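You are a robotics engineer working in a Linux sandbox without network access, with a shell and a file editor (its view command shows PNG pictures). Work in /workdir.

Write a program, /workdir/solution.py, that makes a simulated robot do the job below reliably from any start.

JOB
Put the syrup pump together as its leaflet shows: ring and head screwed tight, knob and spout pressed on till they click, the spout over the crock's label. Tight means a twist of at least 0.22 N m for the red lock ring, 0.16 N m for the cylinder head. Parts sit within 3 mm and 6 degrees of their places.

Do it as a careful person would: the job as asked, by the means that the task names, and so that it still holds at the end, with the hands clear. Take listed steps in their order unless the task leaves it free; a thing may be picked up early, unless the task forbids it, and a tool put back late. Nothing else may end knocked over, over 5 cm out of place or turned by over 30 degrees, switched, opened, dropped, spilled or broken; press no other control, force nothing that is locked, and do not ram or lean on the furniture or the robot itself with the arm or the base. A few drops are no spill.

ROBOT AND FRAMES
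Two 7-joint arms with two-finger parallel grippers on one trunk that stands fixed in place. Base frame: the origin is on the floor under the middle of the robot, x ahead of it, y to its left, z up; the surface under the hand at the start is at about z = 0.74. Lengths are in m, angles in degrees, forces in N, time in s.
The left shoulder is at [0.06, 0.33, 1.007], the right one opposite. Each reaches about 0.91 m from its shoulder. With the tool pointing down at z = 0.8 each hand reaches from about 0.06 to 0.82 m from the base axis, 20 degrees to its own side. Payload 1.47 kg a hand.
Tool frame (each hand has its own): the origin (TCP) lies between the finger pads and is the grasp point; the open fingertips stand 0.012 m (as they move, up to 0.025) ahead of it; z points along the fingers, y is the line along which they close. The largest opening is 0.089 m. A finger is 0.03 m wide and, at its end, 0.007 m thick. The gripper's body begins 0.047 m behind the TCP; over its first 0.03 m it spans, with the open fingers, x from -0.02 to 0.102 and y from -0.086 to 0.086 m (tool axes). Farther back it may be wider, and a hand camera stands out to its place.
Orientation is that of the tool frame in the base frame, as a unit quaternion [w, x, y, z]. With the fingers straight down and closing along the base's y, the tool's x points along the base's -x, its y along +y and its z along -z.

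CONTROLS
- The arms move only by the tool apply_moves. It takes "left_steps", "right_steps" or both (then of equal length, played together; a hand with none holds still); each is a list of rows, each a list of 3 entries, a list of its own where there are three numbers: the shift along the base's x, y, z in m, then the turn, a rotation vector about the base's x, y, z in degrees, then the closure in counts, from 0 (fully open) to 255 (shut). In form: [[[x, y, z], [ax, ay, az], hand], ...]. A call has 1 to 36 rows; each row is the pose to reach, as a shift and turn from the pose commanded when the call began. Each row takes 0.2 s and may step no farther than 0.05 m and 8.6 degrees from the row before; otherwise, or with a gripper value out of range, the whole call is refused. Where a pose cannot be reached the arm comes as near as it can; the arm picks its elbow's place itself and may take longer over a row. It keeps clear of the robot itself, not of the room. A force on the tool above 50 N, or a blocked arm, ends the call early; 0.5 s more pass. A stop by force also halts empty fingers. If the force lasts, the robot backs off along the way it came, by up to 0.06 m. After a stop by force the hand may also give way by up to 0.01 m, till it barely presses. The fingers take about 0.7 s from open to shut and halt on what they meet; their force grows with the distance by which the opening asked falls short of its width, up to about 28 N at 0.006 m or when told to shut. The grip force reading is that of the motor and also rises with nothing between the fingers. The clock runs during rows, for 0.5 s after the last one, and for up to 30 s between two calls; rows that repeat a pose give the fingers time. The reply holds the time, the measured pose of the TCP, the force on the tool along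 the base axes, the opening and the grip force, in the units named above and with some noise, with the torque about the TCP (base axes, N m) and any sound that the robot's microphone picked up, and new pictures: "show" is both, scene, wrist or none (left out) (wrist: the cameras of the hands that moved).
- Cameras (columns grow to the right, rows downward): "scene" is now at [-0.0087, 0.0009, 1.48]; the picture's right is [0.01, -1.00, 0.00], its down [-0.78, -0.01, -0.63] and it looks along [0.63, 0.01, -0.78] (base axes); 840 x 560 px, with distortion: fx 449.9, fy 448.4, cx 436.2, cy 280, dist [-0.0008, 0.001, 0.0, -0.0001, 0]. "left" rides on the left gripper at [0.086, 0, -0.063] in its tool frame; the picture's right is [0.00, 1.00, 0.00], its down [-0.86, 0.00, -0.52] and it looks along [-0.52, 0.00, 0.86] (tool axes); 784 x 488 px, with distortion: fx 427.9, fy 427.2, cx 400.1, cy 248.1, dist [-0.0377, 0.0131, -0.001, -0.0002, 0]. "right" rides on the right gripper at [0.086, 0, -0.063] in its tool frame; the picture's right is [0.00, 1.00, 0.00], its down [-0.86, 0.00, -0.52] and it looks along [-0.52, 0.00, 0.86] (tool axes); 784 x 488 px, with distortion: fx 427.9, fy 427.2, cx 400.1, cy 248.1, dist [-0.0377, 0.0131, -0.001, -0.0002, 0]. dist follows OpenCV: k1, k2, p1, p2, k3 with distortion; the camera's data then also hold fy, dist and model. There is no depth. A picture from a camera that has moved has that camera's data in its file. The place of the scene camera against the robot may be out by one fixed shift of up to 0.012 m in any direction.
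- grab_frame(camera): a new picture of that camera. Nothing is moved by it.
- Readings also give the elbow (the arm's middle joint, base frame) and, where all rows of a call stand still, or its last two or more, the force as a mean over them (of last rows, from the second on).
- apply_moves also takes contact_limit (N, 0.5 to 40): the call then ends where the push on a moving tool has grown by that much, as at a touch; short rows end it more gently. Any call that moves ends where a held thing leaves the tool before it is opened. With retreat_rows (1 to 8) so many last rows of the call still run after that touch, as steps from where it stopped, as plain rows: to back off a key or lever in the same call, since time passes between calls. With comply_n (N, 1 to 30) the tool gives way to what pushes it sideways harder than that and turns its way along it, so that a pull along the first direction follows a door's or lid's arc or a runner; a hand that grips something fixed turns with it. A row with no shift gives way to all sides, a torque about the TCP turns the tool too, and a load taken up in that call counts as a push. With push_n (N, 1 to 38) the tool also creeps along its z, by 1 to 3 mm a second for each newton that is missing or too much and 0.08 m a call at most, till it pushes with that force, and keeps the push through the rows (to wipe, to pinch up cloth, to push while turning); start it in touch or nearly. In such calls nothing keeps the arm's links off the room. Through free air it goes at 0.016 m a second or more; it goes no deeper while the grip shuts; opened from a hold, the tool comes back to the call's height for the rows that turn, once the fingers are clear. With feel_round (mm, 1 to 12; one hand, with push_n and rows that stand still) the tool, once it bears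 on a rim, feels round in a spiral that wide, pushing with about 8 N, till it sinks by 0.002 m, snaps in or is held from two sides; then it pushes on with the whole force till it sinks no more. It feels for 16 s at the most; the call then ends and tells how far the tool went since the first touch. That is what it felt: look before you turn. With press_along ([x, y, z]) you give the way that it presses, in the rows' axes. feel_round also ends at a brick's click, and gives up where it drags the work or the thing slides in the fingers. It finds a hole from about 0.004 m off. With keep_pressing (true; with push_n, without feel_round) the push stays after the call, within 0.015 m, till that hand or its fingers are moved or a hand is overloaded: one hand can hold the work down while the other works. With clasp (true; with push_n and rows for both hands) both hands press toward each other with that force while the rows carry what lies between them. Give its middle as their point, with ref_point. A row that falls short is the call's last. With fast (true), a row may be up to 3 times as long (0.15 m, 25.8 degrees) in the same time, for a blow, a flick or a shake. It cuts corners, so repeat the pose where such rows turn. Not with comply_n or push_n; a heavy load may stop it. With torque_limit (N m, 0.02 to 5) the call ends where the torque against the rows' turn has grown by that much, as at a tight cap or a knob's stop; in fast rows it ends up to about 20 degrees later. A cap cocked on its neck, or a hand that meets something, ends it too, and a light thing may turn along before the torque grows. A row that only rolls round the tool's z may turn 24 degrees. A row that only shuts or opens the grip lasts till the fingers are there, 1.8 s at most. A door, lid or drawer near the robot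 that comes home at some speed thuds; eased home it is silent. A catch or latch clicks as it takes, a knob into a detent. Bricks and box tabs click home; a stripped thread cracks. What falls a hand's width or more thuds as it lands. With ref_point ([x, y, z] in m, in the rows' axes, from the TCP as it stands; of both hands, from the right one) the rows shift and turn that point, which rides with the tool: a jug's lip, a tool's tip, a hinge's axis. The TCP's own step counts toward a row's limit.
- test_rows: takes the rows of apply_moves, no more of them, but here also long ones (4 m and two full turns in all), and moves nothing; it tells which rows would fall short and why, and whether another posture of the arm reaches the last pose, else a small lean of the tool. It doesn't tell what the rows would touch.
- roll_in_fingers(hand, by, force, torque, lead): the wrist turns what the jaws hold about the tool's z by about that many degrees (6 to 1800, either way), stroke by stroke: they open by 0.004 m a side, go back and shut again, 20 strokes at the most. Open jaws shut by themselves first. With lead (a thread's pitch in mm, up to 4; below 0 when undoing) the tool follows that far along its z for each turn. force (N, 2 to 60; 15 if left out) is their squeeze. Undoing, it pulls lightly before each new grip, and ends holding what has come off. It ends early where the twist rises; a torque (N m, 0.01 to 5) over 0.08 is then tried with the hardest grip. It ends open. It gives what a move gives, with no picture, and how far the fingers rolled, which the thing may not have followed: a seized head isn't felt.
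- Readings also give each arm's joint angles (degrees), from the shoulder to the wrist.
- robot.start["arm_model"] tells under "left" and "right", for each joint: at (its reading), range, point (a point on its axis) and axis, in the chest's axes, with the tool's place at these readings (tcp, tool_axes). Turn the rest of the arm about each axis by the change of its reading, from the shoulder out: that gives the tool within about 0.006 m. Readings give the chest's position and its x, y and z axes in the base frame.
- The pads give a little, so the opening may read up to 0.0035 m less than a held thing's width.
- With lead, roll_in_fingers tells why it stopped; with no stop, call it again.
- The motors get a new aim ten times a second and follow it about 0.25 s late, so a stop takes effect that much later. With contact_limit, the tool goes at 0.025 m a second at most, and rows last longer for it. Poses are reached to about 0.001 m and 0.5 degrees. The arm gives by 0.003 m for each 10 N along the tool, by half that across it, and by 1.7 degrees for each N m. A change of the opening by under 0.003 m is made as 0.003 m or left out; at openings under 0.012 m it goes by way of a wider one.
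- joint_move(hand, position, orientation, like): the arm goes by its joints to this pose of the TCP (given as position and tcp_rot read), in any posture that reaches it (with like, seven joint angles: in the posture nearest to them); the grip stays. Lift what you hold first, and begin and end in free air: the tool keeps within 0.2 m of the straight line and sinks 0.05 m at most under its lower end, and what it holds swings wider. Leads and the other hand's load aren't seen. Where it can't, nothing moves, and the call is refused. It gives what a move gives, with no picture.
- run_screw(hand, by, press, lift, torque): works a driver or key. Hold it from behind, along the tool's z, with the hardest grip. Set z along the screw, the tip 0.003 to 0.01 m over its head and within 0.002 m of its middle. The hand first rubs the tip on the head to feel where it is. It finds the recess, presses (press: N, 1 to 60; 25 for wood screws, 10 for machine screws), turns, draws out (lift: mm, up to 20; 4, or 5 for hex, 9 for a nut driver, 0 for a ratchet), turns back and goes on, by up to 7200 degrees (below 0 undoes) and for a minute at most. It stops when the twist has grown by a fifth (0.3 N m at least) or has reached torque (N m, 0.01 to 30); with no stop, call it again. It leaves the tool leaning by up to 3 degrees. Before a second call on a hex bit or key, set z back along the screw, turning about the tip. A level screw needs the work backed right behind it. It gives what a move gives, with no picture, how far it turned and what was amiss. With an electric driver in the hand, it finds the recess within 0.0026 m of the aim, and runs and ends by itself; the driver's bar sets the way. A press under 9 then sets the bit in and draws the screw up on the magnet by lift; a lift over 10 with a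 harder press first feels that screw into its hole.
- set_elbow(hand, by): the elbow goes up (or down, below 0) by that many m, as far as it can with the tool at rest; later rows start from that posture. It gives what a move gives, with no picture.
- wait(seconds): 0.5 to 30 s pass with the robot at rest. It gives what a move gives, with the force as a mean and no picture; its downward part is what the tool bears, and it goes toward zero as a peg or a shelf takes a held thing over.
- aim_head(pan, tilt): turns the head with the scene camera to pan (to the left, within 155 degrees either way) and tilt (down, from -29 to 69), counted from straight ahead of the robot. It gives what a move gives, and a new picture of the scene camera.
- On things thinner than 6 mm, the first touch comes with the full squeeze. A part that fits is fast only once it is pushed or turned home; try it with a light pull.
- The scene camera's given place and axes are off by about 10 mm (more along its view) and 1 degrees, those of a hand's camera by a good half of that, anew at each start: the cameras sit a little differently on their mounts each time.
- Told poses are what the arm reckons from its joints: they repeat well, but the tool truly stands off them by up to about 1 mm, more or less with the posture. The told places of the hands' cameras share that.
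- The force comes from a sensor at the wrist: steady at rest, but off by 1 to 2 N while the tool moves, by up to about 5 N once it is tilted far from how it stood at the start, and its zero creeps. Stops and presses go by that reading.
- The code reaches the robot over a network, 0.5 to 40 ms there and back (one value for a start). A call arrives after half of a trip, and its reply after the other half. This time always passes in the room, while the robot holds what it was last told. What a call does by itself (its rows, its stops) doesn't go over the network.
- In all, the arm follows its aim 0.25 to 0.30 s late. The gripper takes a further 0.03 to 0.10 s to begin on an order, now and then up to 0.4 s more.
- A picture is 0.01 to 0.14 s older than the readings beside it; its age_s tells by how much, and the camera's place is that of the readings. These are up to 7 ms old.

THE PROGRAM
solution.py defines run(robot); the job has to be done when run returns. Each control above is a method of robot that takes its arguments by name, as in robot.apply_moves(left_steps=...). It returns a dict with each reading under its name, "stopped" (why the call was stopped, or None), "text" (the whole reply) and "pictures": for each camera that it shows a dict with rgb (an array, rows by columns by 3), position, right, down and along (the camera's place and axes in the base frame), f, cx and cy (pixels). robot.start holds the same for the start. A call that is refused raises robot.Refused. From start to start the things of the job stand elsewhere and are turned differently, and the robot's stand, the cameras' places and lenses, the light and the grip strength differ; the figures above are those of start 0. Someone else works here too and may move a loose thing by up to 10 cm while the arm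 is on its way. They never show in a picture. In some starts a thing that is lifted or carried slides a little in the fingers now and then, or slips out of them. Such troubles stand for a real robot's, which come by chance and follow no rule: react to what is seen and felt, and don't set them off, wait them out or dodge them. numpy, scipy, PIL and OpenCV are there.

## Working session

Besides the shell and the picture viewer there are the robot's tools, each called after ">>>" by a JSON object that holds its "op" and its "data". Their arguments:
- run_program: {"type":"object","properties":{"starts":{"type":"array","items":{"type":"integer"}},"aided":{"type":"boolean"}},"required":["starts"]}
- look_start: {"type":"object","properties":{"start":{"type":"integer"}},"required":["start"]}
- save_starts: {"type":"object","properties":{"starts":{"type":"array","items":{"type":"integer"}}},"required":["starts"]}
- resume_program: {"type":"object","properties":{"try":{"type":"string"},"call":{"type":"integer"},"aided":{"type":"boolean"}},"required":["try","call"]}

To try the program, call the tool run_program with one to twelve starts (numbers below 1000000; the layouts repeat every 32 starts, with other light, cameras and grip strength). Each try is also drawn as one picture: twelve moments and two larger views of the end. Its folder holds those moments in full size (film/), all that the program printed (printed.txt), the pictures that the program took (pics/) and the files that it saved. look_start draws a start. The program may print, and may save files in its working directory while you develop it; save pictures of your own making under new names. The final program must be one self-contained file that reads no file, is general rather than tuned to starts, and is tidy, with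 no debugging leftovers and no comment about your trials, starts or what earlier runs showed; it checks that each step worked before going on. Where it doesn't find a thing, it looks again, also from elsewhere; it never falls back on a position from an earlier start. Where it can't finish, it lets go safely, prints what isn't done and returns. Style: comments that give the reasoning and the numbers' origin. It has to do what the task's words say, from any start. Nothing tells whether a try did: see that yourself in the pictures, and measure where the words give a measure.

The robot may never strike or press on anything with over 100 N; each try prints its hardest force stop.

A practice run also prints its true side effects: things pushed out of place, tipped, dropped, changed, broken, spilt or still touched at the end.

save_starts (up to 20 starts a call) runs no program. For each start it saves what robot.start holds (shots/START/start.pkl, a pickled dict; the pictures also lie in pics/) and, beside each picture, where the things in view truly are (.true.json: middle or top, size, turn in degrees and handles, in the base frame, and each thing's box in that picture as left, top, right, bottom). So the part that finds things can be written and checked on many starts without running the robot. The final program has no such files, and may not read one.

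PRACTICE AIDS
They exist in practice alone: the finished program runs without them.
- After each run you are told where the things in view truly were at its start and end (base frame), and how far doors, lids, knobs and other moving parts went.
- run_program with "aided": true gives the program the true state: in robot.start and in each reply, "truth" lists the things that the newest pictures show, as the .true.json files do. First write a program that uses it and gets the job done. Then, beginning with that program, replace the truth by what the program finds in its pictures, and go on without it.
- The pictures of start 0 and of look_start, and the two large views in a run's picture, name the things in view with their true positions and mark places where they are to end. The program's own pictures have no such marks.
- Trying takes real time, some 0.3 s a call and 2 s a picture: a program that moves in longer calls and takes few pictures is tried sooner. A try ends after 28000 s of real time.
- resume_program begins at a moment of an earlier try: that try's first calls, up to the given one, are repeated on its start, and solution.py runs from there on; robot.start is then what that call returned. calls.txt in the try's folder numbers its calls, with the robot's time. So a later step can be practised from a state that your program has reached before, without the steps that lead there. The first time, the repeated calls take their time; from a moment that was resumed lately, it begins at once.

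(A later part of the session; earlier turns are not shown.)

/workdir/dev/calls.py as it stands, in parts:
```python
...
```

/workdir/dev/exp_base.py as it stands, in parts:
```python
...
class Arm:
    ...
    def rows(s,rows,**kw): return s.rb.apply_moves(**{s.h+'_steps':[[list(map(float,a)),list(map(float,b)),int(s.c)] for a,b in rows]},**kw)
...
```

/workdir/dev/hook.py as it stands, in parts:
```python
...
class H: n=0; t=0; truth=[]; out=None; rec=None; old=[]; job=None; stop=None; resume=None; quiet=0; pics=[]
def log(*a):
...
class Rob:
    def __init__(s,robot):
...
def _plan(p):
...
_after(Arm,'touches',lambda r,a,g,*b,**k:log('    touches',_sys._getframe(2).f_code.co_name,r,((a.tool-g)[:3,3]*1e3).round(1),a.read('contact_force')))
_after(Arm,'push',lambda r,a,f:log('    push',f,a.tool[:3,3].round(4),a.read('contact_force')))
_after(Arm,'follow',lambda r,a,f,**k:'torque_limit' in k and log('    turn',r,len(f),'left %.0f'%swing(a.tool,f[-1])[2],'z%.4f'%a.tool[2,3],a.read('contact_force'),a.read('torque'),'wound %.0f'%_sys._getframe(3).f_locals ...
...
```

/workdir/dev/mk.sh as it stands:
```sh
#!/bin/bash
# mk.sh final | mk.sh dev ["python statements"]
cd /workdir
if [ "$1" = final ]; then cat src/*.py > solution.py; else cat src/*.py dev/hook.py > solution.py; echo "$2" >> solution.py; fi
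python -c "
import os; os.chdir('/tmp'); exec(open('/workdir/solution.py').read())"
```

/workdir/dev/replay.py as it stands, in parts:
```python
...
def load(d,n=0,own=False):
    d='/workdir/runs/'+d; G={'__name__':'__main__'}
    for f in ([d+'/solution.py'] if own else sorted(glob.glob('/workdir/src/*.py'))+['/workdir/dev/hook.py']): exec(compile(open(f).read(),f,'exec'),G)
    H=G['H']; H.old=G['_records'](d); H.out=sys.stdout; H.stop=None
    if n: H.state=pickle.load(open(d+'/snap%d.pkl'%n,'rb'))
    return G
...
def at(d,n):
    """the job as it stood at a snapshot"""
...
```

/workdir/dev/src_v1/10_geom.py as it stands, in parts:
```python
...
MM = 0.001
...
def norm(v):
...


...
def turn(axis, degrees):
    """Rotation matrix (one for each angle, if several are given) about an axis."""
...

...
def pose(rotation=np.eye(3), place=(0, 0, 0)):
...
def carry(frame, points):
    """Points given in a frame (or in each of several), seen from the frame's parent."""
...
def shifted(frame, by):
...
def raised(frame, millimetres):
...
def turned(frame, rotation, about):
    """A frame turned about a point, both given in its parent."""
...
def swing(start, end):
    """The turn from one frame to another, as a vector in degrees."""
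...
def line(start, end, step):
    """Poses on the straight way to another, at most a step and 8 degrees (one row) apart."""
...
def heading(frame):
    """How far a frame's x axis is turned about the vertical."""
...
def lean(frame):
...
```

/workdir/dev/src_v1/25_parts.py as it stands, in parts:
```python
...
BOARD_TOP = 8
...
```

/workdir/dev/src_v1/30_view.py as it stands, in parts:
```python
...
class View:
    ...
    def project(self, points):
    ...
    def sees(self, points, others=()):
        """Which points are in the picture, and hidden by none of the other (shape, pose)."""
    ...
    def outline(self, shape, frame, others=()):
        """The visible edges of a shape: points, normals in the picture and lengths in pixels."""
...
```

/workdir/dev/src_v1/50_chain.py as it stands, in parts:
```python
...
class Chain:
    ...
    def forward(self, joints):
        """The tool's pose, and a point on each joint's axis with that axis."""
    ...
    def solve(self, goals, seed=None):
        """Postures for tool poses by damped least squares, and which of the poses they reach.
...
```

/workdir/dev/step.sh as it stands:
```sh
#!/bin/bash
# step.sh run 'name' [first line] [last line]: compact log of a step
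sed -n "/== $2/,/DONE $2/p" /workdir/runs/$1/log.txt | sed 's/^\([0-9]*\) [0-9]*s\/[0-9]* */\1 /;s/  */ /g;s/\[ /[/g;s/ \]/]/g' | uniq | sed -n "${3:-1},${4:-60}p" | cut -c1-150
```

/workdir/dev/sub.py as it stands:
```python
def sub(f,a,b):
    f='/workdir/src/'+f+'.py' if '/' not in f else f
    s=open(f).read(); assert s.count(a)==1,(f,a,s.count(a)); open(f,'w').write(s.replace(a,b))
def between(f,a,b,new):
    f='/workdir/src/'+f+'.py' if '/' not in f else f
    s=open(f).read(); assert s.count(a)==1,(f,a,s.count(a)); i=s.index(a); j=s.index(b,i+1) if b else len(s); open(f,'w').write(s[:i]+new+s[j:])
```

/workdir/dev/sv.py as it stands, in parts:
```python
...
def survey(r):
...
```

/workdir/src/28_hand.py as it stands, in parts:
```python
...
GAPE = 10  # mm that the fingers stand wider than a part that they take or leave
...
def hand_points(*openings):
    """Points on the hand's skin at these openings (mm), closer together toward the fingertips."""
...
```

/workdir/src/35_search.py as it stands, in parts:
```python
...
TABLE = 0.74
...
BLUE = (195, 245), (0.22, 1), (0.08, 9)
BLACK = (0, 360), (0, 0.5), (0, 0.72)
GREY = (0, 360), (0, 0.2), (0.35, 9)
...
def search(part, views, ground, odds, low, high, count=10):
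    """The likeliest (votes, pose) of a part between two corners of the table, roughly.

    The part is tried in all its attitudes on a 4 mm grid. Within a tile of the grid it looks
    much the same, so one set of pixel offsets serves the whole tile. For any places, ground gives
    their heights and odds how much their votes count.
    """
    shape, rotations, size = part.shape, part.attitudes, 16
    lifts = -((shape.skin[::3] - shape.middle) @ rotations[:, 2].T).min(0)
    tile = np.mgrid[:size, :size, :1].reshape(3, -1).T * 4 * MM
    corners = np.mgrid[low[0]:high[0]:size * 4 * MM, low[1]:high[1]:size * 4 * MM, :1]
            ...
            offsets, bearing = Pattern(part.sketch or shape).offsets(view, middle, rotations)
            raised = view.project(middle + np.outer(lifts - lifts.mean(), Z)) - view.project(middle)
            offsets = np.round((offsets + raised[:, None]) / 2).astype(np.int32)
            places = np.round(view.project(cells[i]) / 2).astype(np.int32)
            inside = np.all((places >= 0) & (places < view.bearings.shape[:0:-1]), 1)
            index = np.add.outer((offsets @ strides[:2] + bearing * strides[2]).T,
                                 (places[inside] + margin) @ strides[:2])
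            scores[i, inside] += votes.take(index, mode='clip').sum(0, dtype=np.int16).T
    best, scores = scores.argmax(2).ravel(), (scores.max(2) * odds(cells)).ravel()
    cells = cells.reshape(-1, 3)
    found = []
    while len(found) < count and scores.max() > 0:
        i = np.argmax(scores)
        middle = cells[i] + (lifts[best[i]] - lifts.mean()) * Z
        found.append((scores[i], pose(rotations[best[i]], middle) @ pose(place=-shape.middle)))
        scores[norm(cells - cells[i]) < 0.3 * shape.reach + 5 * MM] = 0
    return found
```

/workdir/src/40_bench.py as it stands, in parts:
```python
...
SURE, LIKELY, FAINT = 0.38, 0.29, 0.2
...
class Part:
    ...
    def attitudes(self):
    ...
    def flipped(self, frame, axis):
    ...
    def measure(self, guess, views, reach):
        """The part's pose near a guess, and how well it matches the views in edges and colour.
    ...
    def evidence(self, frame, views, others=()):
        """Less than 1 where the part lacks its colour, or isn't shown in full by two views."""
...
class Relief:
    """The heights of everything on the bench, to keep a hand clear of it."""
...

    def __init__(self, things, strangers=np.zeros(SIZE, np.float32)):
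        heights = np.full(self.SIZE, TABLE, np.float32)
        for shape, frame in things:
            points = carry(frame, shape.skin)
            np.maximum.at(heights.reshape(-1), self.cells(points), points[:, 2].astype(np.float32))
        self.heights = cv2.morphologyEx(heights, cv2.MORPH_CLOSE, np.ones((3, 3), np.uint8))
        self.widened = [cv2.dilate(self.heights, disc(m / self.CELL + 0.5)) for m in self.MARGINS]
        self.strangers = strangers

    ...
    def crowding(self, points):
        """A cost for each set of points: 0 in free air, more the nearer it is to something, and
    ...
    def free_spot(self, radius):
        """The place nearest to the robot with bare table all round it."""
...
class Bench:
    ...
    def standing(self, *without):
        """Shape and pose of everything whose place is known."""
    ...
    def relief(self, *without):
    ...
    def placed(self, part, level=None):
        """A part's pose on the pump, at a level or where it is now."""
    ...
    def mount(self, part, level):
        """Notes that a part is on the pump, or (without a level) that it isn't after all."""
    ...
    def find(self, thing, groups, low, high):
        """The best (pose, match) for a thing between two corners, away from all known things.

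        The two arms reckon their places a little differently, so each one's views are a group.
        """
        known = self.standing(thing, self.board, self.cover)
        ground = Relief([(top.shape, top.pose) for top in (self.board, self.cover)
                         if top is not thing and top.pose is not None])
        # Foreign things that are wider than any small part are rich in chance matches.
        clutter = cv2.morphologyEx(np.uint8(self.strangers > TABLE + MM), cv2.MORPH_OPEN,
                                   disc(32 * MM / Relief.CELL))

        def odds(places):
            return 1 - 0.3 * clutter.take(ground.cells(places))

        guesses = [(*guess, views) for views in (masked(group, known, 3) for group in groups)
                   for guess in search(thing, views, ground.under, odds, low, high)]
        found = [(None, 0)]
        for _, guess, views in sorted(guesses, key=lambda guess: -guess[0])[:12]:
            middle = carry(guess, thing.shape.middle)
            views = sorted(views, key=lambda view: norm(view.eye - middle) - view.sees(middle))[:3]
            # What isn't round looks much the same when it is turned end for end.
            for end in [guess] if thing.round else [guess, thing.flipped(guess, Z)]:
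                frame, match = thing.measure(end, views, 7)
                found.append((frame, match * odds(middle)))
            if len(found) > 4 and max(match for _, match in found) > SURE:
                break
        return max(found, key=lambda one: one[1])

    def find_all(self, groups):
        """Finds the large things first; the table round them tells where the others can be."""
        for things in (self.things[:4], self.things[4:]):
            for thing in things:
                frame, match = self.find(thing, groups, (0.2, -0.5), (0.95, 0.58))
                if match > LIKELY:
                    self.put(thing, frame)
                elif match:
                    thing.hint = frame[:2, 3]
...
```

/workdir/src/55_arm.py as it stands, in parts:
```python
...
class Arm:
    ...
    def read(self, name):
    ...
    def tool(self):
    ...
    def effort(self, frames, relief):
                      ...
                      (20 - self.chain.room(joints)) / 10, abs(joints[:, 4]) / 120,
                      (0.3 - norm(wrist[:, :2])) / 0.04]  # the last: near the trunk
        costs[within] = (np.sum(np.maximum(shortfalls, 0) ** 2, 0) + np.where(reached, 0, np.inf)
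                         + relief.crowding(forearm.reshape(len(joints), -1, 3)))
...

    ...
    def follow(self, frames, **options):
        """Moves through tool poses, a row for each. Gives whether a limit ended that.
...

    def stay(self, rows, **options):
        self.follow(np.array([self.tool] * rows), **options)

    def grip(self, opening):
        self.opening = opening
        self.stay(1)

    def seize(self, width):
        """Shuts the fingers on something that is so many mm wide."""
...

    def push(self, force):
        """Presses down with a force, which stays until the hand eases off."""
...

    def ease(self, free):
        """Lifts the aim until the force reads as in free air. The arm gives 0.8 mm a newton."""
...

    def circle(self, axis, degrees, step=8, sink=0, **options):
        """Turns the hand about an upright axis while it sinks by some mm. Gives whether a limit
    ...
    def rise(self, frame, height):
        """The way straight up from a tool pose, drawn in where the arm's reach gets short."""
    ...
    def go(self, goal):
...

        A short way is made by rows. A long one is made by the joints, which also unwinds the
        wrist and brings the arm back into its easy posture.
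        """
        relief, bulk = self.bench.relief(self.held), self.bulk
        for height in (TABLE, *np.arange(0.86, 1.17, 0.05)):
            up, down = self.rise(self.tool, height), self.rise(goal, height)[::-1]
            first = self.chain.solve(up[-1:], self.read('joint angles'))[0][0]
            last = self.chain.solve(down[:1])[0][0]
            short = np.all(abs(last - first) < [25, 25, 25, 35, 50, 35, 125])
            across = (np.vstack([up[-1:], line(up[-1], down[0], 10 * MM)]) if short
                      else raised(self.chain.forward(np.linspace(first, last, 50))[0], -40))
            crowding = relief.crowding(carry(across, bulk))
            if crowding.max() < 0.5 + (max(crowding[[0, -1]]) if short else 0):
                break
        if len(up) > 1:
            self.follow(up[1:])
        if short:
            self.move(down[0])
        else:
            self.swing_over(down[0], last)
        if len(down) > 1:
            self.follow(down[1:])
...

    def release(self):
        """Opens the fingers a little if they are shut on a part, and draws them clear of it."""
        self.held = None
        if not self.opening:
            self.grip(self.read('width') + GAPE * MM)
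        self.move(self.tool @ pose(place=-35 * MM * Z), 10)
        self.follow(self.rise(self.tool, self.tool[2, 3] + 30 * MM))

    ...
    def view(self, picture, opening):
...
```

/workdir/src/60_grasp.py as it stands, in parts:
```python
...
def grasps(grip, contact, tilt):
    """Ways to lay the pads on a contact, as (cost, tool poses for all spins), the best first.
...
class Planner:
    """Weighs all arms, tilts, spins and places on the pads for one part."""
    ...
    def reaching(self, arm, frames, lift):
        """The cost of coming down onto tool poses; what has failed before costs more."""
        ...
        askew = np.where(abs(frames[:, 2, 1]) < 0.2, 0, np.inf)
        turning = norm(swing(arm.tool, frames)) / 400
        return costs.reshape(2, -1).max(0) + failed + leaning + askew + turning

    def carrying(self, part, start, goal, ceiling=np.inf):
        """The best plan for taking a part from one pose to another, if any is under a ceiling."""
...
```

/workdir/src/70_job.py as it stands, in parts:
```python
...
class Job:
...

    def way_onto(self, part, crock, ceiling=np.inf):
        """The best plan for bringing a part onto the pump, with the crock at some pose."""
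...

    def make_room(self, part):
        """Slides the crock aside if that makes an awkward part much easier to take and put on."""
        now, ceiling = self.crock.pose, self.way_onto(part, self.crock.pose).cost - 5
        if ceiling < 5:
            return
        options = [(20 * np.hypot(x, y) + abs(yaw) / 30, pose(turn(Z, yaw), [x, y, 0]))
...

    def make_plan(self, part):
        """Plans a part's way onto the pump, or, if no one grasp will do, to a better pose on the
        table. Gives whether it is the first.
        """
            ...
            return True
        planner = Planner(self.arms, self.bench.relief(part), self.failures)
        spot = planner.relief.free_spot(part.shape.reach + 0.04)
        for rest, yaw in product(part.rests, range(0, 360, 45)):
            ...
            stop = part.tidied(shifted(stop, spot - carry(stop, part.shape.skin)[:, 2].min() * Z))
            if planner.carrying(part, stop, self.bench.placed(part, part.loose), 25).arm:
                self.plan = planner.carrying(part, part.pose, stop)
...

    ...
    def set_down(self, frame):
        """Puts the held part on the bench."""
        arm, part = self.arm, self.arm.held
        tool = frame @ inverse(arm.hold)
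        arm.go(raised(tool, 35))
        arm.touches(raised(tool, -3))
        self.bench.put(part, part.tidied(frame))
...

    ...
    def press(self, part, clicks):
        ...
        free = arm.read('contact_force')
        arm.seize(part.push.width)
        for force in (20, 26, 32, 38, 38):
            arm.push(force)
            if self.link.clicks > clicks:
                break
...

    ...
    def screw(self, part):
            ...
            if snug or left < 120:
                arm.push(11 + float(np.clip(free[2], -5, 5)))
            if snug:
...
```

View /workdir/dev/a.png

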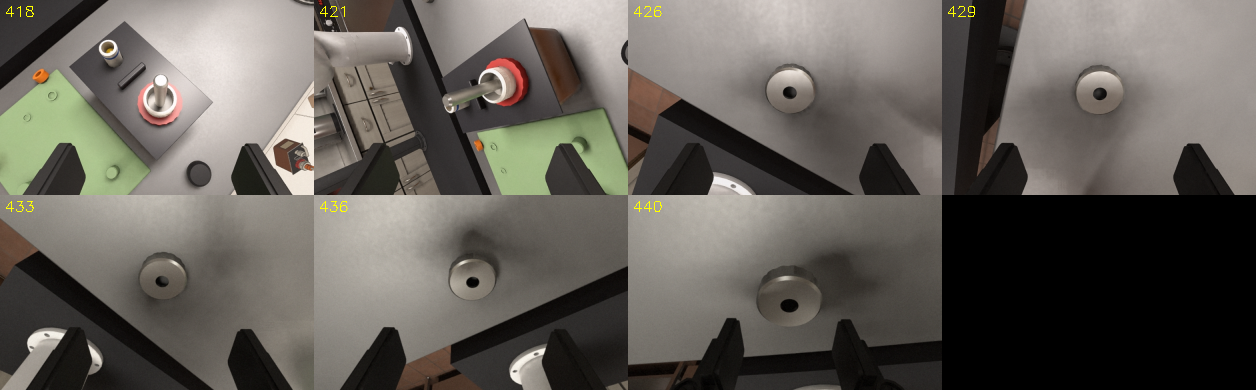

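```bash
cd /workdir && for s in 18 28; do grep "find spout" runs/028_start$s/log.txt | head -1 | cut -c1-120; dev/step.sh 028_start$s spout 1 6; done; grep "find knob" runs/028_start30/log.txt | head -3 | cut -c1-120; dev/step.sh 028_start30 knob 1 4;  dev/step.sh 028_start23 spout 2 40 | grep -v "fit\|evid"; dev/step.sh 028_start20 spout 2 70 | grep "bearing\|push\|HEARD\|touches\|inspect"
```

```text
50 68s/54   find spout m0.53 [ 0.563 -0.189  0.774] hd-177.1 ln2.8 err[ 0.7  0.7 -1.3] true hd-177 ln3
679 == spout
679 plan 11.6 right pad[0. 0. 18.] pick hd3 ln10 place hd-6 ln7
686 measure spout m0.55 [0.562 -0.191 0.771] hd-176.6 ln7.1 err[1.3 -1.3 -2.5] true hd-176 ln7
686 plan none
686 plan 13.6 left pad[0. -0. 18.] pick hd-90 ln33 place hd84 ln75
686 plan none
50 68s/53   find spout m0.45 [ 0.592 -0.244  0.775] hd-180.0 ln1.9 err[0.6 1.1 0.4] true hd-180 ln3
664 == spout
664 plan none
664 plan 12.7 left pad[0. -0. 18.] pick hd-90 ln33 place hd-81 ln75
664 plan none
664 plan 13.1 left pad[0. -0. 18.] pick hd-45 ln33 place hd-81 ln75
664 plan none
50 70s/50   find knob m0.25 [0.723 0.036 0.755] hd-128.9 ln0.0 err[ 0.2  6.2 -5.5] true hd-88 ln90
59 111s/60   find knob m0.25 [ 0.669 -0.145  0.76 ] hd61.1 ln53.0 err[ -53.6 -174.9    0.2] true hd-88 ln90
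68 121s/61   find knob m0.21 [0.724 0.03  0.753] hd-1.4 ln0.0 err[ 1.   0.3 -7.2] true hd-88 ln90
693 == knob
704 find knob m0.25 [0.671 -0.138 0.754] hd26.5 ln0.0 err[-52. -168.1 -5.8] true hd-88 ln90
715 find knob m0.29 [0.672 -0.132 0.762] hd-24.6 ln0.0 err[-51.1 -162.4 1.7] true hd-88 ln90
726 find knob m0.23 [0.726 0.036 0.754] hd-111.5 ln53.0 err[2.6 6.3 -5.6] true hd-88 ln90
668 plan none
668 plan 15.6 left pad[0. -0. 18.] pick hd-90 ln33 place hd-79 ln75
668 plan 5.2 right pad[0. -0. 13.] pick hd80 ln3 place hd-90 ln3
675 measure spout m0.56 [0.696 -0.159 0.752] hd170.4 ln108.0 err[0.5 -1.8 -0.2] true hd-9 ln108
675 plan none
675 plan 15.6 left pad[0. -0. 18.] pick hd-90 ln33 place hd-79 ln75
675 plan 5.0 right pad[0. -0. 13.] pick hd80 ln3 place hd-90 ln3
680 touches take False [-0.3 -0.4 -0.4] [0.3 0.1 1.]
682 taken w 0.0293 27.0
687 touches set_down True [0.5 0.3 3.2] [0.1 -0.7 2.1]
690 plan 15.6 left pad[0. -0. 18.] pick hd-90 ln33 place hd-79 ln75
698 measure spout m0.50 [0.407 0.25 0.752] hd0.1 ln108.0 err[0.5 1. -0.3] true hd-179 ln108
698 plan 15.1 left pad[0. -0. 18.] pick hd-90 ln33 place hd-79 ln75
705 touches take False [0.6 0.1 0.3] [-0.7 1. 0.4]
707 taken w 0.0295 28.4
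715 hold [0.524 0.201 0.919] hd85.9 ln73.0 err[-1.3 0. -0.2] true hd29 ln73
715 measure crock m0.36 [0.491 0.117 0.791] hd11.2 ln0.1 err[-0.3 -1.6 0.9] true hd12 ln0
715 find crock m0.35 [0.491 0.118 0.791] hd11.3 ln0.0 err[-0.4 -1.4 0.7] true hd12 ln0
717 touches aim False [0.1 0.2 -0.7] [-0.6 0.8 -0.2]
719 hold [0.571 0.134 0.911] hd11.3 ln0.1 err[0.4 -0.3 -1.6] true hd11 ln0
723 touches feel_into False [-0.5 0.2 -0.7] [-0.8 0.9 -0.1]
724 touches put_on False [-0.4 -0.6 0.4] [-0.7 1.3 -0.4]
727 bearing 0.9 left pad[0. 0. 15.] pick hd11 ln0 place hd11 ln0
736 measure crock m0.44 [0.491 0.117 0.79] hd10.9 ln0.1 err[-0.4 -2.4 -0.] true hd12 ln0
741 touches reach_for False [0.1 -0. -0.2] [-0.6 0.8 0.]
743 push 20 [0.544 0.127 0.913] [-5.5 3.2 19.1]
744 push 26 [0.545 0.127 0.913] [-8.3 5.2 26.7]
745 push 32 [0.547 0.128 0.911] [-9.7 6.2 31.7]
814 bearing 5.9 right pad[0. 0. 13.] pick hd-2 ln7 place hd-2 ln7
820 fit inspect m0.58 [0.3 -0.2 -0.1] [0.6 -0.1 0.4]
825 touches reach_for False [-0.1 -0.8 -0.] [0.3 0.6 0.1]
847 touches take False [0.6 -0.1 0.4] [0. 0.9 0.1]
859 touches aim False [0.1 0.3 0.1] [-0.2 0.1 -0.3]
866 touches feel_into False [0.2 -0.6 1.3] [0.8 -2.1 0.5]
867 touches put_on False [-0.1 0.6 -0.1] [0.2 -2.9 0.7]
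870 bearing 0.8 right pad[0. 0. 15.] pick hd22 ln0 place hd22 ln0
877 fit inspect m0.40 [-2.5 3. -0.8] [3.1 0.7 -0.3]
882 touches reach_for False [-0.1 -0.1 -0.1] [0.2 0.5 0.1]
884 push 20 [0.605 -0.015 0.914] [-5.2 -2.9 19.8]
885 push 26 [0.606 -0.014 0.914] [-5.8 -3. 26.4]
886 push 32 [0.608 -0.013 0.911] [-4.8 -3.8 30.2]
887 push 38 [0.608 -0.013 0.911] [-7.5 -4.6 37.5]
888 push 38 [0.608 -0.013 0.911] [-7.7 -4.6 37.6]
910 bearing 0.9 left pad[0. 0. 15.] pick hd23 ln0 place hd23 ln0
917 fit inspect m0.39 [-2.7 2.4 -0.8] [3.1 0.7 -1.1]
922 touches reach_for False [0.6 -0.1 -0.7] [-0.7 -0.7 0.1]
924 push 20 [0.604 -0.016 0.914] [-6.1 2.3 19.5]
925 push 26 [0.605 -0.016 0.913] [-8.3 4.5 26.8]
926 HEARD snap
926 push 32 [0.605 -0.017 0.908] [-9.3 4.2 28.7]
939 fit inspect m0.60 [0.1 0.2 1.2] [0.5 -0.3 -1.8]
```

```bash
cd /workdir && dev/step.sh 028_start23 spout 2 120 | grep "push\|HEARD\|inspect" | head -24; grep "HEARD" runs/028_start23/log.txt; python dev/calls.py 028_start23 733 790 spout | grep pic | uniq -f1; dev/step.sh 028_start11 spout 2 120 | grep "push\|HEARD\|inspect"; for s in 11 18 20 23 28; do dev/step.sh 028_start$s knob 2 120 | grep "push\|HEARD" | tail -2 | tr '\n' ' '; echo; done; cat > dev/t.py <<'EOF'
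import sys,glob; sys.path.insert(0,'/workdir/dev')
import replay
G,j=replay.at('028_start28',664); globals().update(G)
b=j.bench; p=b.spout; rel=b.relief(p); P=Planner(j.arms,rel,[]); goal=b.placed(p,p.loose); itself=Relief([(p.shape,p.pose)])
hand,gap=hand_points(30,40),hand_points(40)
for tilt in(-30,-15,0,15,30):
  for c,f in grasps(p.grip,11*MM*Z,tilt)[:1]:
    print(tilt,P.reaching(j.arms[1],p.pose@f,60).round(),P.reaching(j.arms[1],goal@f,45).round(),rel.crowding(carry(p.pose@f,hand)).round(),itself.crowding(carry(p.pose@f,gap)),rel.crowding(carry(goal@f,hand)).round())
EOF
python dev/t.py
```

```text
736 fit inspect m0.35 [-0.5 -2. -1.5] [1.8 1. -0.4]
743 push 20 [0.544 0.127 0.913] [-5.5 3.2 19.1]
744 push 26 [0.545 0.127 0.913] [-8.3 5.2 26.7]
745 push 32 [0.547 0.128 0.911] [-9.7 6.2 31.7]
746 push 38 [0.547 0.128 0.91] [-11. 7.4 37.8]
747 push 38 [0.547 0.128 0.91] [-11. 7.3 37.8]
773 fit inspect m0.62 [0.4 4.8 0.6] [2. 0.3 -4.2]
780 push 20 [0.538 0.128 0.915] [-4.2 -5.1 20.]
781 push 26 [0.538 0.128 0.914] [-5.2 -5.8 26.6]
782 push 32 [0.54 0.129 0.913] [-6.2 -7.1 31.3]
783 push 38 [0.54 0.129 0.91] [-6.7 -8.2 37.4]
784 push 38 [0.541 0.13 0.91] [-7.1 -8.7 38.2]
808 fit inspect m0.66 [-0.8 4.8 -0.1] [1.9 0.7 -4.1]
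815 push 20 [0.54 0.127 0.914] [-7.3 3.4 19.7]
816 push 26 [0.541 0.127 0.914] [-8.3 4.8 25.4]
817 push 32 [0.543 0.127 0.912] [-8.5 6.2 31.]
818 push 38 [0.543 0.127 0.91] [-10.8 6.4 37.3]
819 push 38 [0.544 0.127 0.91] [-11.8 7.6 39.1]
843 fit inspect m0.45 [-0.6 1.6 2.1] [1.6 1.9 -2.6]
850 push 20 [0.54 0.129 0.914] [-4.3 -3.9 19.6]
851 push 26 [0.541 0.13 0.914] [-4.9 -5.4 26.3]
852 push 32 [0.542 0.13 0.913] [-5.2 -6.1 31.5]
853 push 38 [0.543 0.13 0.91] [-6.4 -8.1 37.3]
854 push 38 [0.543 0.131 0.91] [-6. -7.8 37.]
330 540s/90    HEARD thud
656 1038s/122    HEARD snap
733 pic [(' spout', [0.573, 0.135, 0.884])]
757 pic [(' spout', [0.572, 0.134, 0.884])]
681 fit inspect m0.56 [-0.9 -0.3 0.4] [0.1 -0.5 -0.8]
756 fit inspect m0.26 [1.7 1.4 0.8] [-1. -1.7 -1.7]
763 push 20 [0.516 0.039 0.913] [-5.8 4.2 19.9]
764 HEARD snap
764 push 26 [0.517 0.039 0.913] [-6.3 7.3 24.9]
775 fit inspect m0.49 [-0.4 0.3 -0.6] [-0.5 0.6 -1.7]
662 HEARD snap 662 push 32 [0.605 0.066 0.975] [-7.2 3.6 31.6] 
667 HEARD snap 667 push 20 [0.612 0.067 0.975] [-4.2 1.3 18.8] 
802 HEARD snap 802 push 26 [0.599 -0.036 0.975] [-5.2 -2.3 25.9] 
656 HEARD snap 656 push 32 [0.453 0.111 0.975] [-7. -7.8 32.3] 
651 HEARD snap 651 push 26 [0.648 -0.003 0.977] [-3.7 -2. 25.9] 
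-30 [ 3.  1. inf  1.] [ 2. inf inf inf] [inf inf inf inf] [1.5 inf inf inf] [inf  5.  5.  5.]
-15 [0. 0. 5. 0.] [ 6. inf inf inf] [inf inf inf inf] [1.5 inf 1.5 inf] [inf inf  5. inf]
0 [0. 0. 6. 0.] [inf inf inf inf] [inf inf inf inf] [1.5 inf 1.5 inf] [inf inf  5. inf]
15 [ 0.  0. inf  0.] [inf inf  3. inf] [inf inf inf inf] [1.5 inf 1.5 inf] [ 5. inf inf inf]
30 [ 1.  1. inf  1.] [inf inf  1. inf] [inf inf inf inf] [inf inf 1.5 inf] [ 5.  5. inf  5.]
```

```bash
cd /workdir && export OMP_NUM_THREADS=1 OPENBLAS_NUM_THREADS=1; cat > dev/t.py <<'EOF'
import sys,glob,io; sys.path.insert(0,'/workdir/dev')
import sv
G,b,groups=sv.survey('028_start30'); globals().update(G); H.out=io.StringIO()
k=b.parts[10]; c=np.array([.723,.03,.76]); ims=[]
for g in groups:
    vs=sorted(g,key=lambda v:norm(v.eye-c)-v.sees(c))[:3]
    res=[k.measure(pose(R,c)@pose(place=-k.shape.middle),vs,7) for R in attitudes(k.shape,(90,),True)]
    print([(round(m,2),int(heading(f)),int(lean(f))) for f,m in res]); f,m=max(res,key=lambda r:r[1]); print(k.evidence(f,vs))
    for v in vs:
        p=v.project(c).astype(int); im=cv2.resize(np.pad(v.rgb,((50,50),(50,50),(0,0)))[p[1]:p[1]+100,p[0]:p[0]+100,::-1],None,fx=2.5,fy=2.5,interpolation=cv2.INTER_CUBIC); im2=im.copy()
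        for q in (v.project(v.outline(k.shape,f)[0])-p+50.5)*2.5: cv2.circle(im2,tuple(q.astype(int)),0,(0,255,0))
        ims.append(np.vstack([im,im2]))
cv2.imwrite('/workdir/dev/a.png',np.hstack(ims))
EOF
python dev/t.py | sed 's/np.float64//g'
```

```text
[((0.18), 91, 90), ((0.2), -68, 89), ((0.2), 129, 90), ((0.17), 147, 90), ((0.17), 170, 90), ((0.17), 10, 89), ((0.19), 32, 89), ((0.19), -129, 90), ((0.29), 79, 89), ((0.43), -87, 90), ((0.41), -84, 90), ((0.18), 128, 89), ((0.17), 150, 89), ((0.19), 169, 89), ((0.2), 7, 90), ((0.19), 29, 90), ((0.16), 50, 90), ((0.19), 70, 90)]
1
[((0.21), -87, 89), ((0.18), 114, 90), ((0.15), -48, 89), ((0.16), 150, 90), ((0.14), 170, 90), ((0.2), 8, 84), ((0.16), 33, 89), ((0.16), 49, 89), ((0.23), 75, 89), ((0.4), -88, 90), ((0.29), -78, 90), ((0.18), 127, 89), ((0.19), -31, 90), ((0.17), 168, 89), ((0.16), -169, 89), ((0.16), 31, 90), ((0.17), -129, 89), ((0.18), -113, 89)]
1
```

View /workdir/dev/a.png

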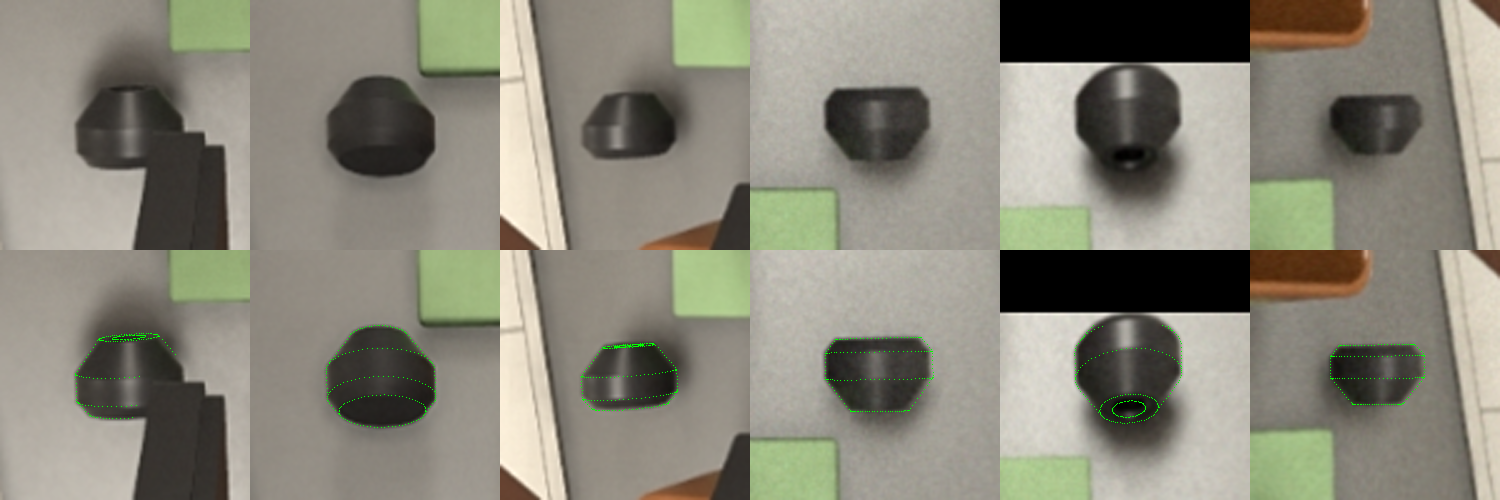

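```bash
cd /workdir && dev/step.sh 028_start20 spring 2 60 | grep -v "evid\|still\|crock\|opening" | head -34; dev/step.sh 028_start18 spring 2 40 | grep "plan\|touches\|hold \[\|measure spr" | head -16
```

```text
314 plan 1.3 right pad[0. 0. 15.] pick hd15 ln15 place hd-61 ln15
322 measure spring m0.59 [0.782 -0.251 0.784] hd119.8 ln0.0 err[0.6 0. 1.1] true hd164 ln0
322 plan 1.5 right pad[0. 0. 15.] pick hd30 ln15 place hd29 ln15
327 touches take False [-0. 0.3 0.7] [0.5 0. -0.1]
329 taken w 0.0276 27.4
336 fit check_hold m0.39 [0. 0. 0.] [-0. 0. -0.]
336 fit check_hold m0.43 [0.2 -0.2 0.1] [0.4 0.2 -0.6]
336 hold [0.577 -0.045 0.988] hd-39.2 ln10.1 err[0.8 -0.1 -1.4] true hd125 ln10
338 touches aim False [-0.2 -0.5 -0.7] [0.3 0.3 -0.7]
340 fit check_hold m0.35 [0. -0. 0.] [-0. 0. -0.]
340 fit check_hold m0.49 [0.4 5.2 -0.2] [0.1 0. -0.5]
340 hold [0.599 -0.037 0.92] hd-1.1 ln5.5 err[1.8 1.8 -1.5] true hd163 ln0
345 touches feel_into True [0.4 0.1 7.2] [-0.1 0. 0.5]
348 fit check_hold m0.33 [0. -0. 0.] [0. 0. 0.]
348 fit check_hold m0.38 [-0.1 1.1 0.] [3.1 0. 1.8]
348 hold [0.597 -0.038 0.918] hd-1.2 ln0.2 err[2.6 1.3 -1.] true hd163 ln5
353 touches feel_into True [0.8 0.4 7.4] [0.2 0.4 0.6]
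356 fit check_hold m0.33 [0. -0. 0.] [0. 0. 0.]
356 fit check_hold m0.42 [0.5 3.5 -0.2] [-0.3 -0.1 1.8]
356 hold [0.598 -0.038 0.918] hd-1.2 ln0.2 err[2.3 1.7 -1.5] true hd163 ln5
361 touches feel_into True [0.3 -0.2 7.8] [0.6 0.3 0.6]
364 fit check_hold m0.32 [0. -0. 0.] [0. 0. 0.]
364 fit check_hold m0.44 [-0.3 -4.5 -0.4] [0.1 0.1 -1.6]
364 hold [0.595 -0.038 0.918] hd-0.7 ln0.4 err[2.3 0.9 -1.3] true hd164 ln6
369 touches feel_into True [0.4 0.1 7.] [-0.1 0. 0.4]
372 fit check_hold m0.33 [0. -0. 0.] [0. 0. 0.]
372 fit check_hold m0.42 [-0.4 -4.6 -0.4] [0.1 0.1 -1.6]
372 hold [0.598 -0.037 0.917] hd-1.0 ln0.2 err[1.8 1.3 -1.5] true hd163 ln5
377 touches feel_into True [0.6 0.1 7.8] [0.3 -0.4 0.6]
380 fit check_hold m0.34 [0. -0. 0.] [0. 0. 0.]
380 fit check_hold m0.41 [0.7 4.9 -0.4] [1.7 -0.2 0.4]
380 hold [0.596 -0.04 0.918] hd-1.0 ln0.2 err[2.4 1.4 -1.4] true hd163 ln6
385 touches feel_into True [0.3 -0.3 7.7] [0.2 0. 0.2]
388 fit check_hold m0.33 [0. -0. 0.] [0. 0. 0.]
315 plan 9.0 right pad[-9. -0. 22.] pick hd-83 ln15 place hd24 ln75
323 measure spring m0.55 [0.723 -0.267 0.752] hd-83.0 ln90.0 err[0.3 -0.9 -2.4] true hd97 ln90
323 plan 9.2 right pad[-9. 0. 22.] pick hd-83 ln15 place hd39 ln75
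329 touches take True [0.2 -0.2 13.3] [0. 0.3 0.9]
341 plan 10.2 right pad[-9. -0. 22.] pick hd97 ln15 place hd25 ln75
347 measure spring m0.48 [0.724 -0.268 0.752] hd96.6 ln90.0 err[0.8 -2.1 -2.2] true hd97 ln90
347 plan 10.4 right pad[-9. 0. 22.] pick hd97 ln15 place hd40 ln75
352 touches take False [-0.1 0.1 0.1] [0.4 0.7 0.3]
362 hold [0.537 0.045 0.954] hd-173.0 ln76.5 err[-0.3 0.3 -0.8] true hd110 ln103
364 touches aim False [0.1 -0.3 -0.7] [-0.2 0.4 -0.2]
366 hold [0.61 0.068 0.919] hd174.0 ln0.3 err[0.1 -0.1 -1.8] true hd114 ln180
371 touches feel_into False [0.1 0.3 0.5] [-0.1 0.4 -0.4]
372 touches put_on False [0.4 -0.2 -0.1] [-0.7 0.1 -0.4]
```

```bash
cd /workdir && cat > /tmp/e4.py <<'EOF'
import sys; sys.path.insert(0,'/workdir/dev')
from sub import *
sub('35_search','BLACK = (0, 360), (0, 0.5), (0, 0.72)','BLACK = (0, 360), (0, 0.25), (0, 0.72)')
sub('35_search','''    """The likeliest (votes, pose) of a part between two corners of the table, roughly.
''','''    """The likeliest places of a part between two corners of the table, as (votes, rough poses
    there, the likeliest first).
''')
between('35_search','    best, scores = scores.argmax(2)',None,'''    best = (scores.max(2) * odds(cells)).ravel()
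    cells, scores = cells.reshape(-1, 3), scores.reshape(-1, len(rotations))
    found = []
    while len(found) < count and best.max() > 0:
        close = np.flatnonzero(norm(cells - cells[np.argmax(best)]) < 0.3 * shape.reach + 5 * MM)
        middles = cells[close[scores[close].argmax(0)]] + np.outer(lifts - lifts.mean(), Z)
        poses = pose(rotations, middles) @ pose(place=-shape.middle)
        found.append((best.max(), poses[np.argsort(-scores[close].max(0))]))
        best[close], scores[close] = 0, 0
    return found


''')
between('40_bench','        found = [(None, 0)]','    def find_all','''        guesses = sorted(guesses, key=lambda guess: -guess[0])[:12]
        # The votes tell a place better than an attitude: more of these are tried at the best ones.
        trials = [(poses[0], views) for _, poses, views in guesses]
        trials += [(guess, views) for _, poses, views in guesses[:2 * (len(thing.rests) > 1)]
                   for guess in poses[1:25]]
        found = [(None, 0)]
        for guess, views in trials:
            middle = carry(guess, thing.shape.middle)
            views = sorted(views, key=lambda view: norm(view.eye - middle) - view.sees(middle))[:3]
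            # What isn't round looks much the same when it is turned end for end.
            for end in [guess] if thing.round else [guess, thing.flipped(guess, Z)]:
                frame, match = thing.measure(end, views, 7)
                found.append((frame, match * odds(middle)))
            if len(found) > 4 and max(match for _, match in found) > SURE:
                break
        return max(found, key=lambda one: one[1])

''')
between('40_bench','    def __init__(self, things, strangers','        self.widened','''    def __init__(self, things, strangers=np.zeros(SIZE, np.float32), on_top=None):
        """Things are (shape, pose). Under the one on top, e.g. on a peg, nothing is in the way."""
        heights = np.full(self.SIZE, TABLE, np.float32)
        for shape, frame in things:
            points = carry(frame, shape.skin)
            np.maximum.at(heights.reshape(-1), self.cells(points), points[:, 2].astype(np.float32))
        self.heights = cv2.morphologyEx(heights, cv2.MORPH_CLOSE, np.ones((3, 3), np.uint8))
        if on_top:
            covered = Relief([on_top]).heights > TABLE + MM
            self.heights[covered] = np.minimum(self.heights[covered], TABLE + BOARD_TOP * MM)
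''')
sub('55_arm','''                      (0.3 - norm(wrist[:, :2])) / 0.04]  # the last: near the trunk
''','''                      (0.3 - norm(wrist[:, :2])) / 0.04,  # near the trunk, or the parked hand
                      (0.28 - norm(wrist[:, :2] - self.parking[:2, 3] * [1, -1])) / 0.05]
''')
between('55_arm','    def push(self','    def ease(self','''    def push(self, force, free):
        """Presses down with a force, counted from the reading in free air, which stays until the
        hand eases off. The arm gives aslant, so the aim yields to the side force that has built up.
        """
        aside = (self.read('contact_force') - free) * [0.3, 0.3, 0] * MM
        self.follow(np.array([shifted(self.tool, aside)] * 8), press_along=[0, 0, -1],
                    push_n=float(np.clip(force + free[2], 1, 38)))

''')
sub('55_arm','''    def stay(self, rows, **options):
        self.follow(np.array([self.tool] * rows), **options)

''','')
sub('55_arm','self.stay(1)','self.follow(self.tool[None])')
between('55_arm','        A short way is made by rows.','        if len(up) > 1:','''        A short way is made by rows. A long one is made by the joints, which also unwinds the
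        wrist and brings the arm back into its easy posture. There the robot picks the way itself
        and may sink by 50 mm on it, so that is done high over all of the pump's parts.
        """
        relief, bulk = self.bench.relief(self.held), self.bulk
        for height in (TABLE, *np.arange(0.86, 1.19, 0.04)):
            up, down = self.rise(self.tool, height), self.rise(goal, height)[::-1]
            first = self.chain.solve(up[-1:], self.read('joint angles'))[0][0]
            last = self.chain.solve(down[:1])[0][0]
            short = np.all(abs(last - first) < [25, 25, 25, 35, 50, 35, 125])
            across = np.vstack([up[-1:], line(up[-1], down[0], 10 * MM)])
            if short:
                crowding = relief.crowding(carry(across, bulk))
                if crowding.max() < 0.5 + crowding[[0, -1]].max():
                    break
            else:
                arc = self.chain.forward(np.linspace(first, last, 40))[0]
                points = carry(raised(np.vstack([across[::2], arc]), -50), bulk)
                if points[..., 2].min() > relief.heights.max() and not relief.crowding(points).any():
                    break
''')
sub('55_arm','''                if points[..., 2].min() > relief.heights.max() and not relief.crowding(points).any():
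''','''                high = points[..., 2].min() > relief.heights.max()
                if high and not relief.crowding(points).any():
''')
sub('60_grasp','''        turning = norm(swing(arm.tool, frames)) / 400
        return costs.reshape(2, -1).max(0) + failed + leaning + askew + turning
''','''        travel = norm(swing(arm.tool, frames)) / 400 + norm((frames - arm.tool)[:, :3, 3])
        return costs.reshape(2, -1).max(0) + failed + leaning + askew + travel
''')
between('70_job','    def way_onto(self','    def make_room','''    def planner(self, part, crock):
        """A planner for carrying a part, with the crock at some pose."""
        things = self.bench.standing(part, self.crock) + [(self.crock.shape, crock)]
        relief = Relief(things, self.bench.strangers, (part.shape, part.pose))
        return Planner(self.arms, relief, self.failures)

    def way_onto(self, part, crock, ceiling=np.inf):
        seat = crock @ part.seat(part.loose)
        return self.planner(part, crock).carrying(part, part.pose, seat, ceiling)

''')
between('70_job','        planner = Planner(self.arms, self.bench.relief(part), self.failures)\n        spot','            if planner.carrying(part, stop','''        planner = self.planner(part, self.crock.pose)
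        spot = planner.relief.free_spot(part.shape.reach + 0.04)
        # A part that stands on a peg can be turned there; else it is laid on the table.
        stops = [turned(part.pose, turn(Z, yaw), part.pose[:3, 3]) for yaw in (90, -90, 180)
                 if lean(part.pose) < 12 and 0 not in part.rests]
        for rest, yaw in product(part.rests, range(0, 360, 45)):
            stop = pose(turn(Z, yaw) @ turn(X, rest)) @ pose(place=-part.shape.middle)
            stops.append(shifted(stop, spot - carry(stop, part.shape.skin)[:, 2].min() * Z))
        for stop in map(part.tidied, stops):
''')
sub('70_job','''to a better pose on the
        table. Gives''','''to a better pose on the
        bench. Gives''')
sub('70_job','        if ceiling < 5:\n','        if ceiling < 6:\n')
sub('70_job','''        arm, part = self.arm, self.arm.held
        views, up =''','''        arm, part = self.arm, self.arm.held
        if part.sketch:  # from so near, any of the spring's coils passes for its end
            return
        views, up =''')
between('70_job',"        arm.seize(part.push.width)\n","            if self.link.clicks > clicks:",'''        if part.push.width:
            # The pads square the spout up by its tube. Held there it would jam askew, so they
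            # let go again and press on its cap.
            arm.seize(part.push.width)
            arm.grip((part.push.width + 3) * MM)
        for force in (14, 20, 26, 32, 36, 38, 38):
            arm.push(force, free)
''')
sub('70_job',"arm.push(11 + float(np.clip(free[2], -5, 5)))","arm.push(11, free)")
sub('55_arm',"""        if not self.opening:
            self.grip(self.read('width') + GAPE * MM)
""","""        if self.opening < 0.016:
            self.grip(self.read('width') + GAPE * MM)
""")
sub('55_arm','"""Opens the fingers a little if they are shut on a part, and draws them clear of it."""','"""Opens the fingers a little if they are (nearly) shut, and draws them clear."""')
sub('/workdir/dev/hook.py',"lambda r,a,f:log('    push'","lambda r,a,f,free:log('    push'")
EOF
python /tmp/e4.py && dev/mk.sh dev; export OMP_NUM_THREADS=1 OPENBLAS_NUM_THREADS=1; cat > dev/room.py <<'EOF'
"""room.py run snap ...: make_room and make_plan offline for the next part"""
import sys,glob,io,time; sys.path.insert(0,'/workdir/dev')
import replay
for r,n in zip(sys.argv[1::2],sys.argv[2::2]):
    G,j=replay.at(r,int(n)); globals().update(G); H.out=io.StringIO(); t=time.time()
    b=j.bench; p=next(p for p in b.parts if p not in b.levels)
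    if p.pose is None: b.mount(p,p.home); p=b.spout
    print(r,p.name,_plan(j.way_onto(p,b.crock.pose)))
    def rf(*a):
        best=sys._getframe(1).f_locals['best']; print('  room',(best-b.crock.pose)[:2,3],swing(b.crock.pose,best)[2].round()); b.crock.pose=best; raise Ended
    j.reach_for=rf
    try: j.make_room(p)
    except Ended: pass
    try: print('  ',j.make_plan(p),_plan(j.plan),'%.0fs'%(time.time()-t))
    except Trouble as e: print(e)
EOF
ls runs/028_start{11,23}/snap* | tr '\n' ' ' | sed 's/runs.028_start//g'; python dev/room.py 028_start28 664 028_start18 679 028_start23 668 028_start30 693
```

```text
11/snap139.pkl 11/snap243.pkl 11/snap280.pkl 11/snap316.pkl 11/snap357.pkl 11/snap398.pkl 11/snap50.pkl 11/snap510.pkl 11/snap53.pkl 11/snap552.pkl 11/snap611.pkl 11/snap674.pkl 11/snap775.pkl 11/snap98.pkl 23/snap139.pkl 23/snap261.pkl 23/snap297.pkl 23/snap336.pkl 23/snap373.pkl 23/snap413.pkl 23/snap50.pkl 23/snap522.pkl 23/snap54.pkl 23/snap564.pkl 23/snap606.pkl 23/snap668.pkl 23/snap966.pkl 23/snap968.pkl 23/snap98.pkl 028_start28 spout none
  room [-0.13  0.  ] 0.0
   True 21.1 right pad[-12.   0.  22.] pick hd-180 ln2 place hd8 ln0 36s
028_start18 spout 8.5 right pad[ 5.  0. 18.] pick hd3 ln10 place hd-6 ln7
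   True 8.5 right pad[ 5.  0. 18.] pick hd3 ln10 place hd-6 ln7 2s
028_start23 spout none
   False 6.0 right pad[ 0. -0. 13.] pick hd80 ln3 place hd-90 ln3 10s
028_start30 spout none
  room [0.05 0.03] 0.0
   True 13.8 left pad[-0.  0. 18.] pick hd-85 ln48 place hd-91 ln60 20s
```

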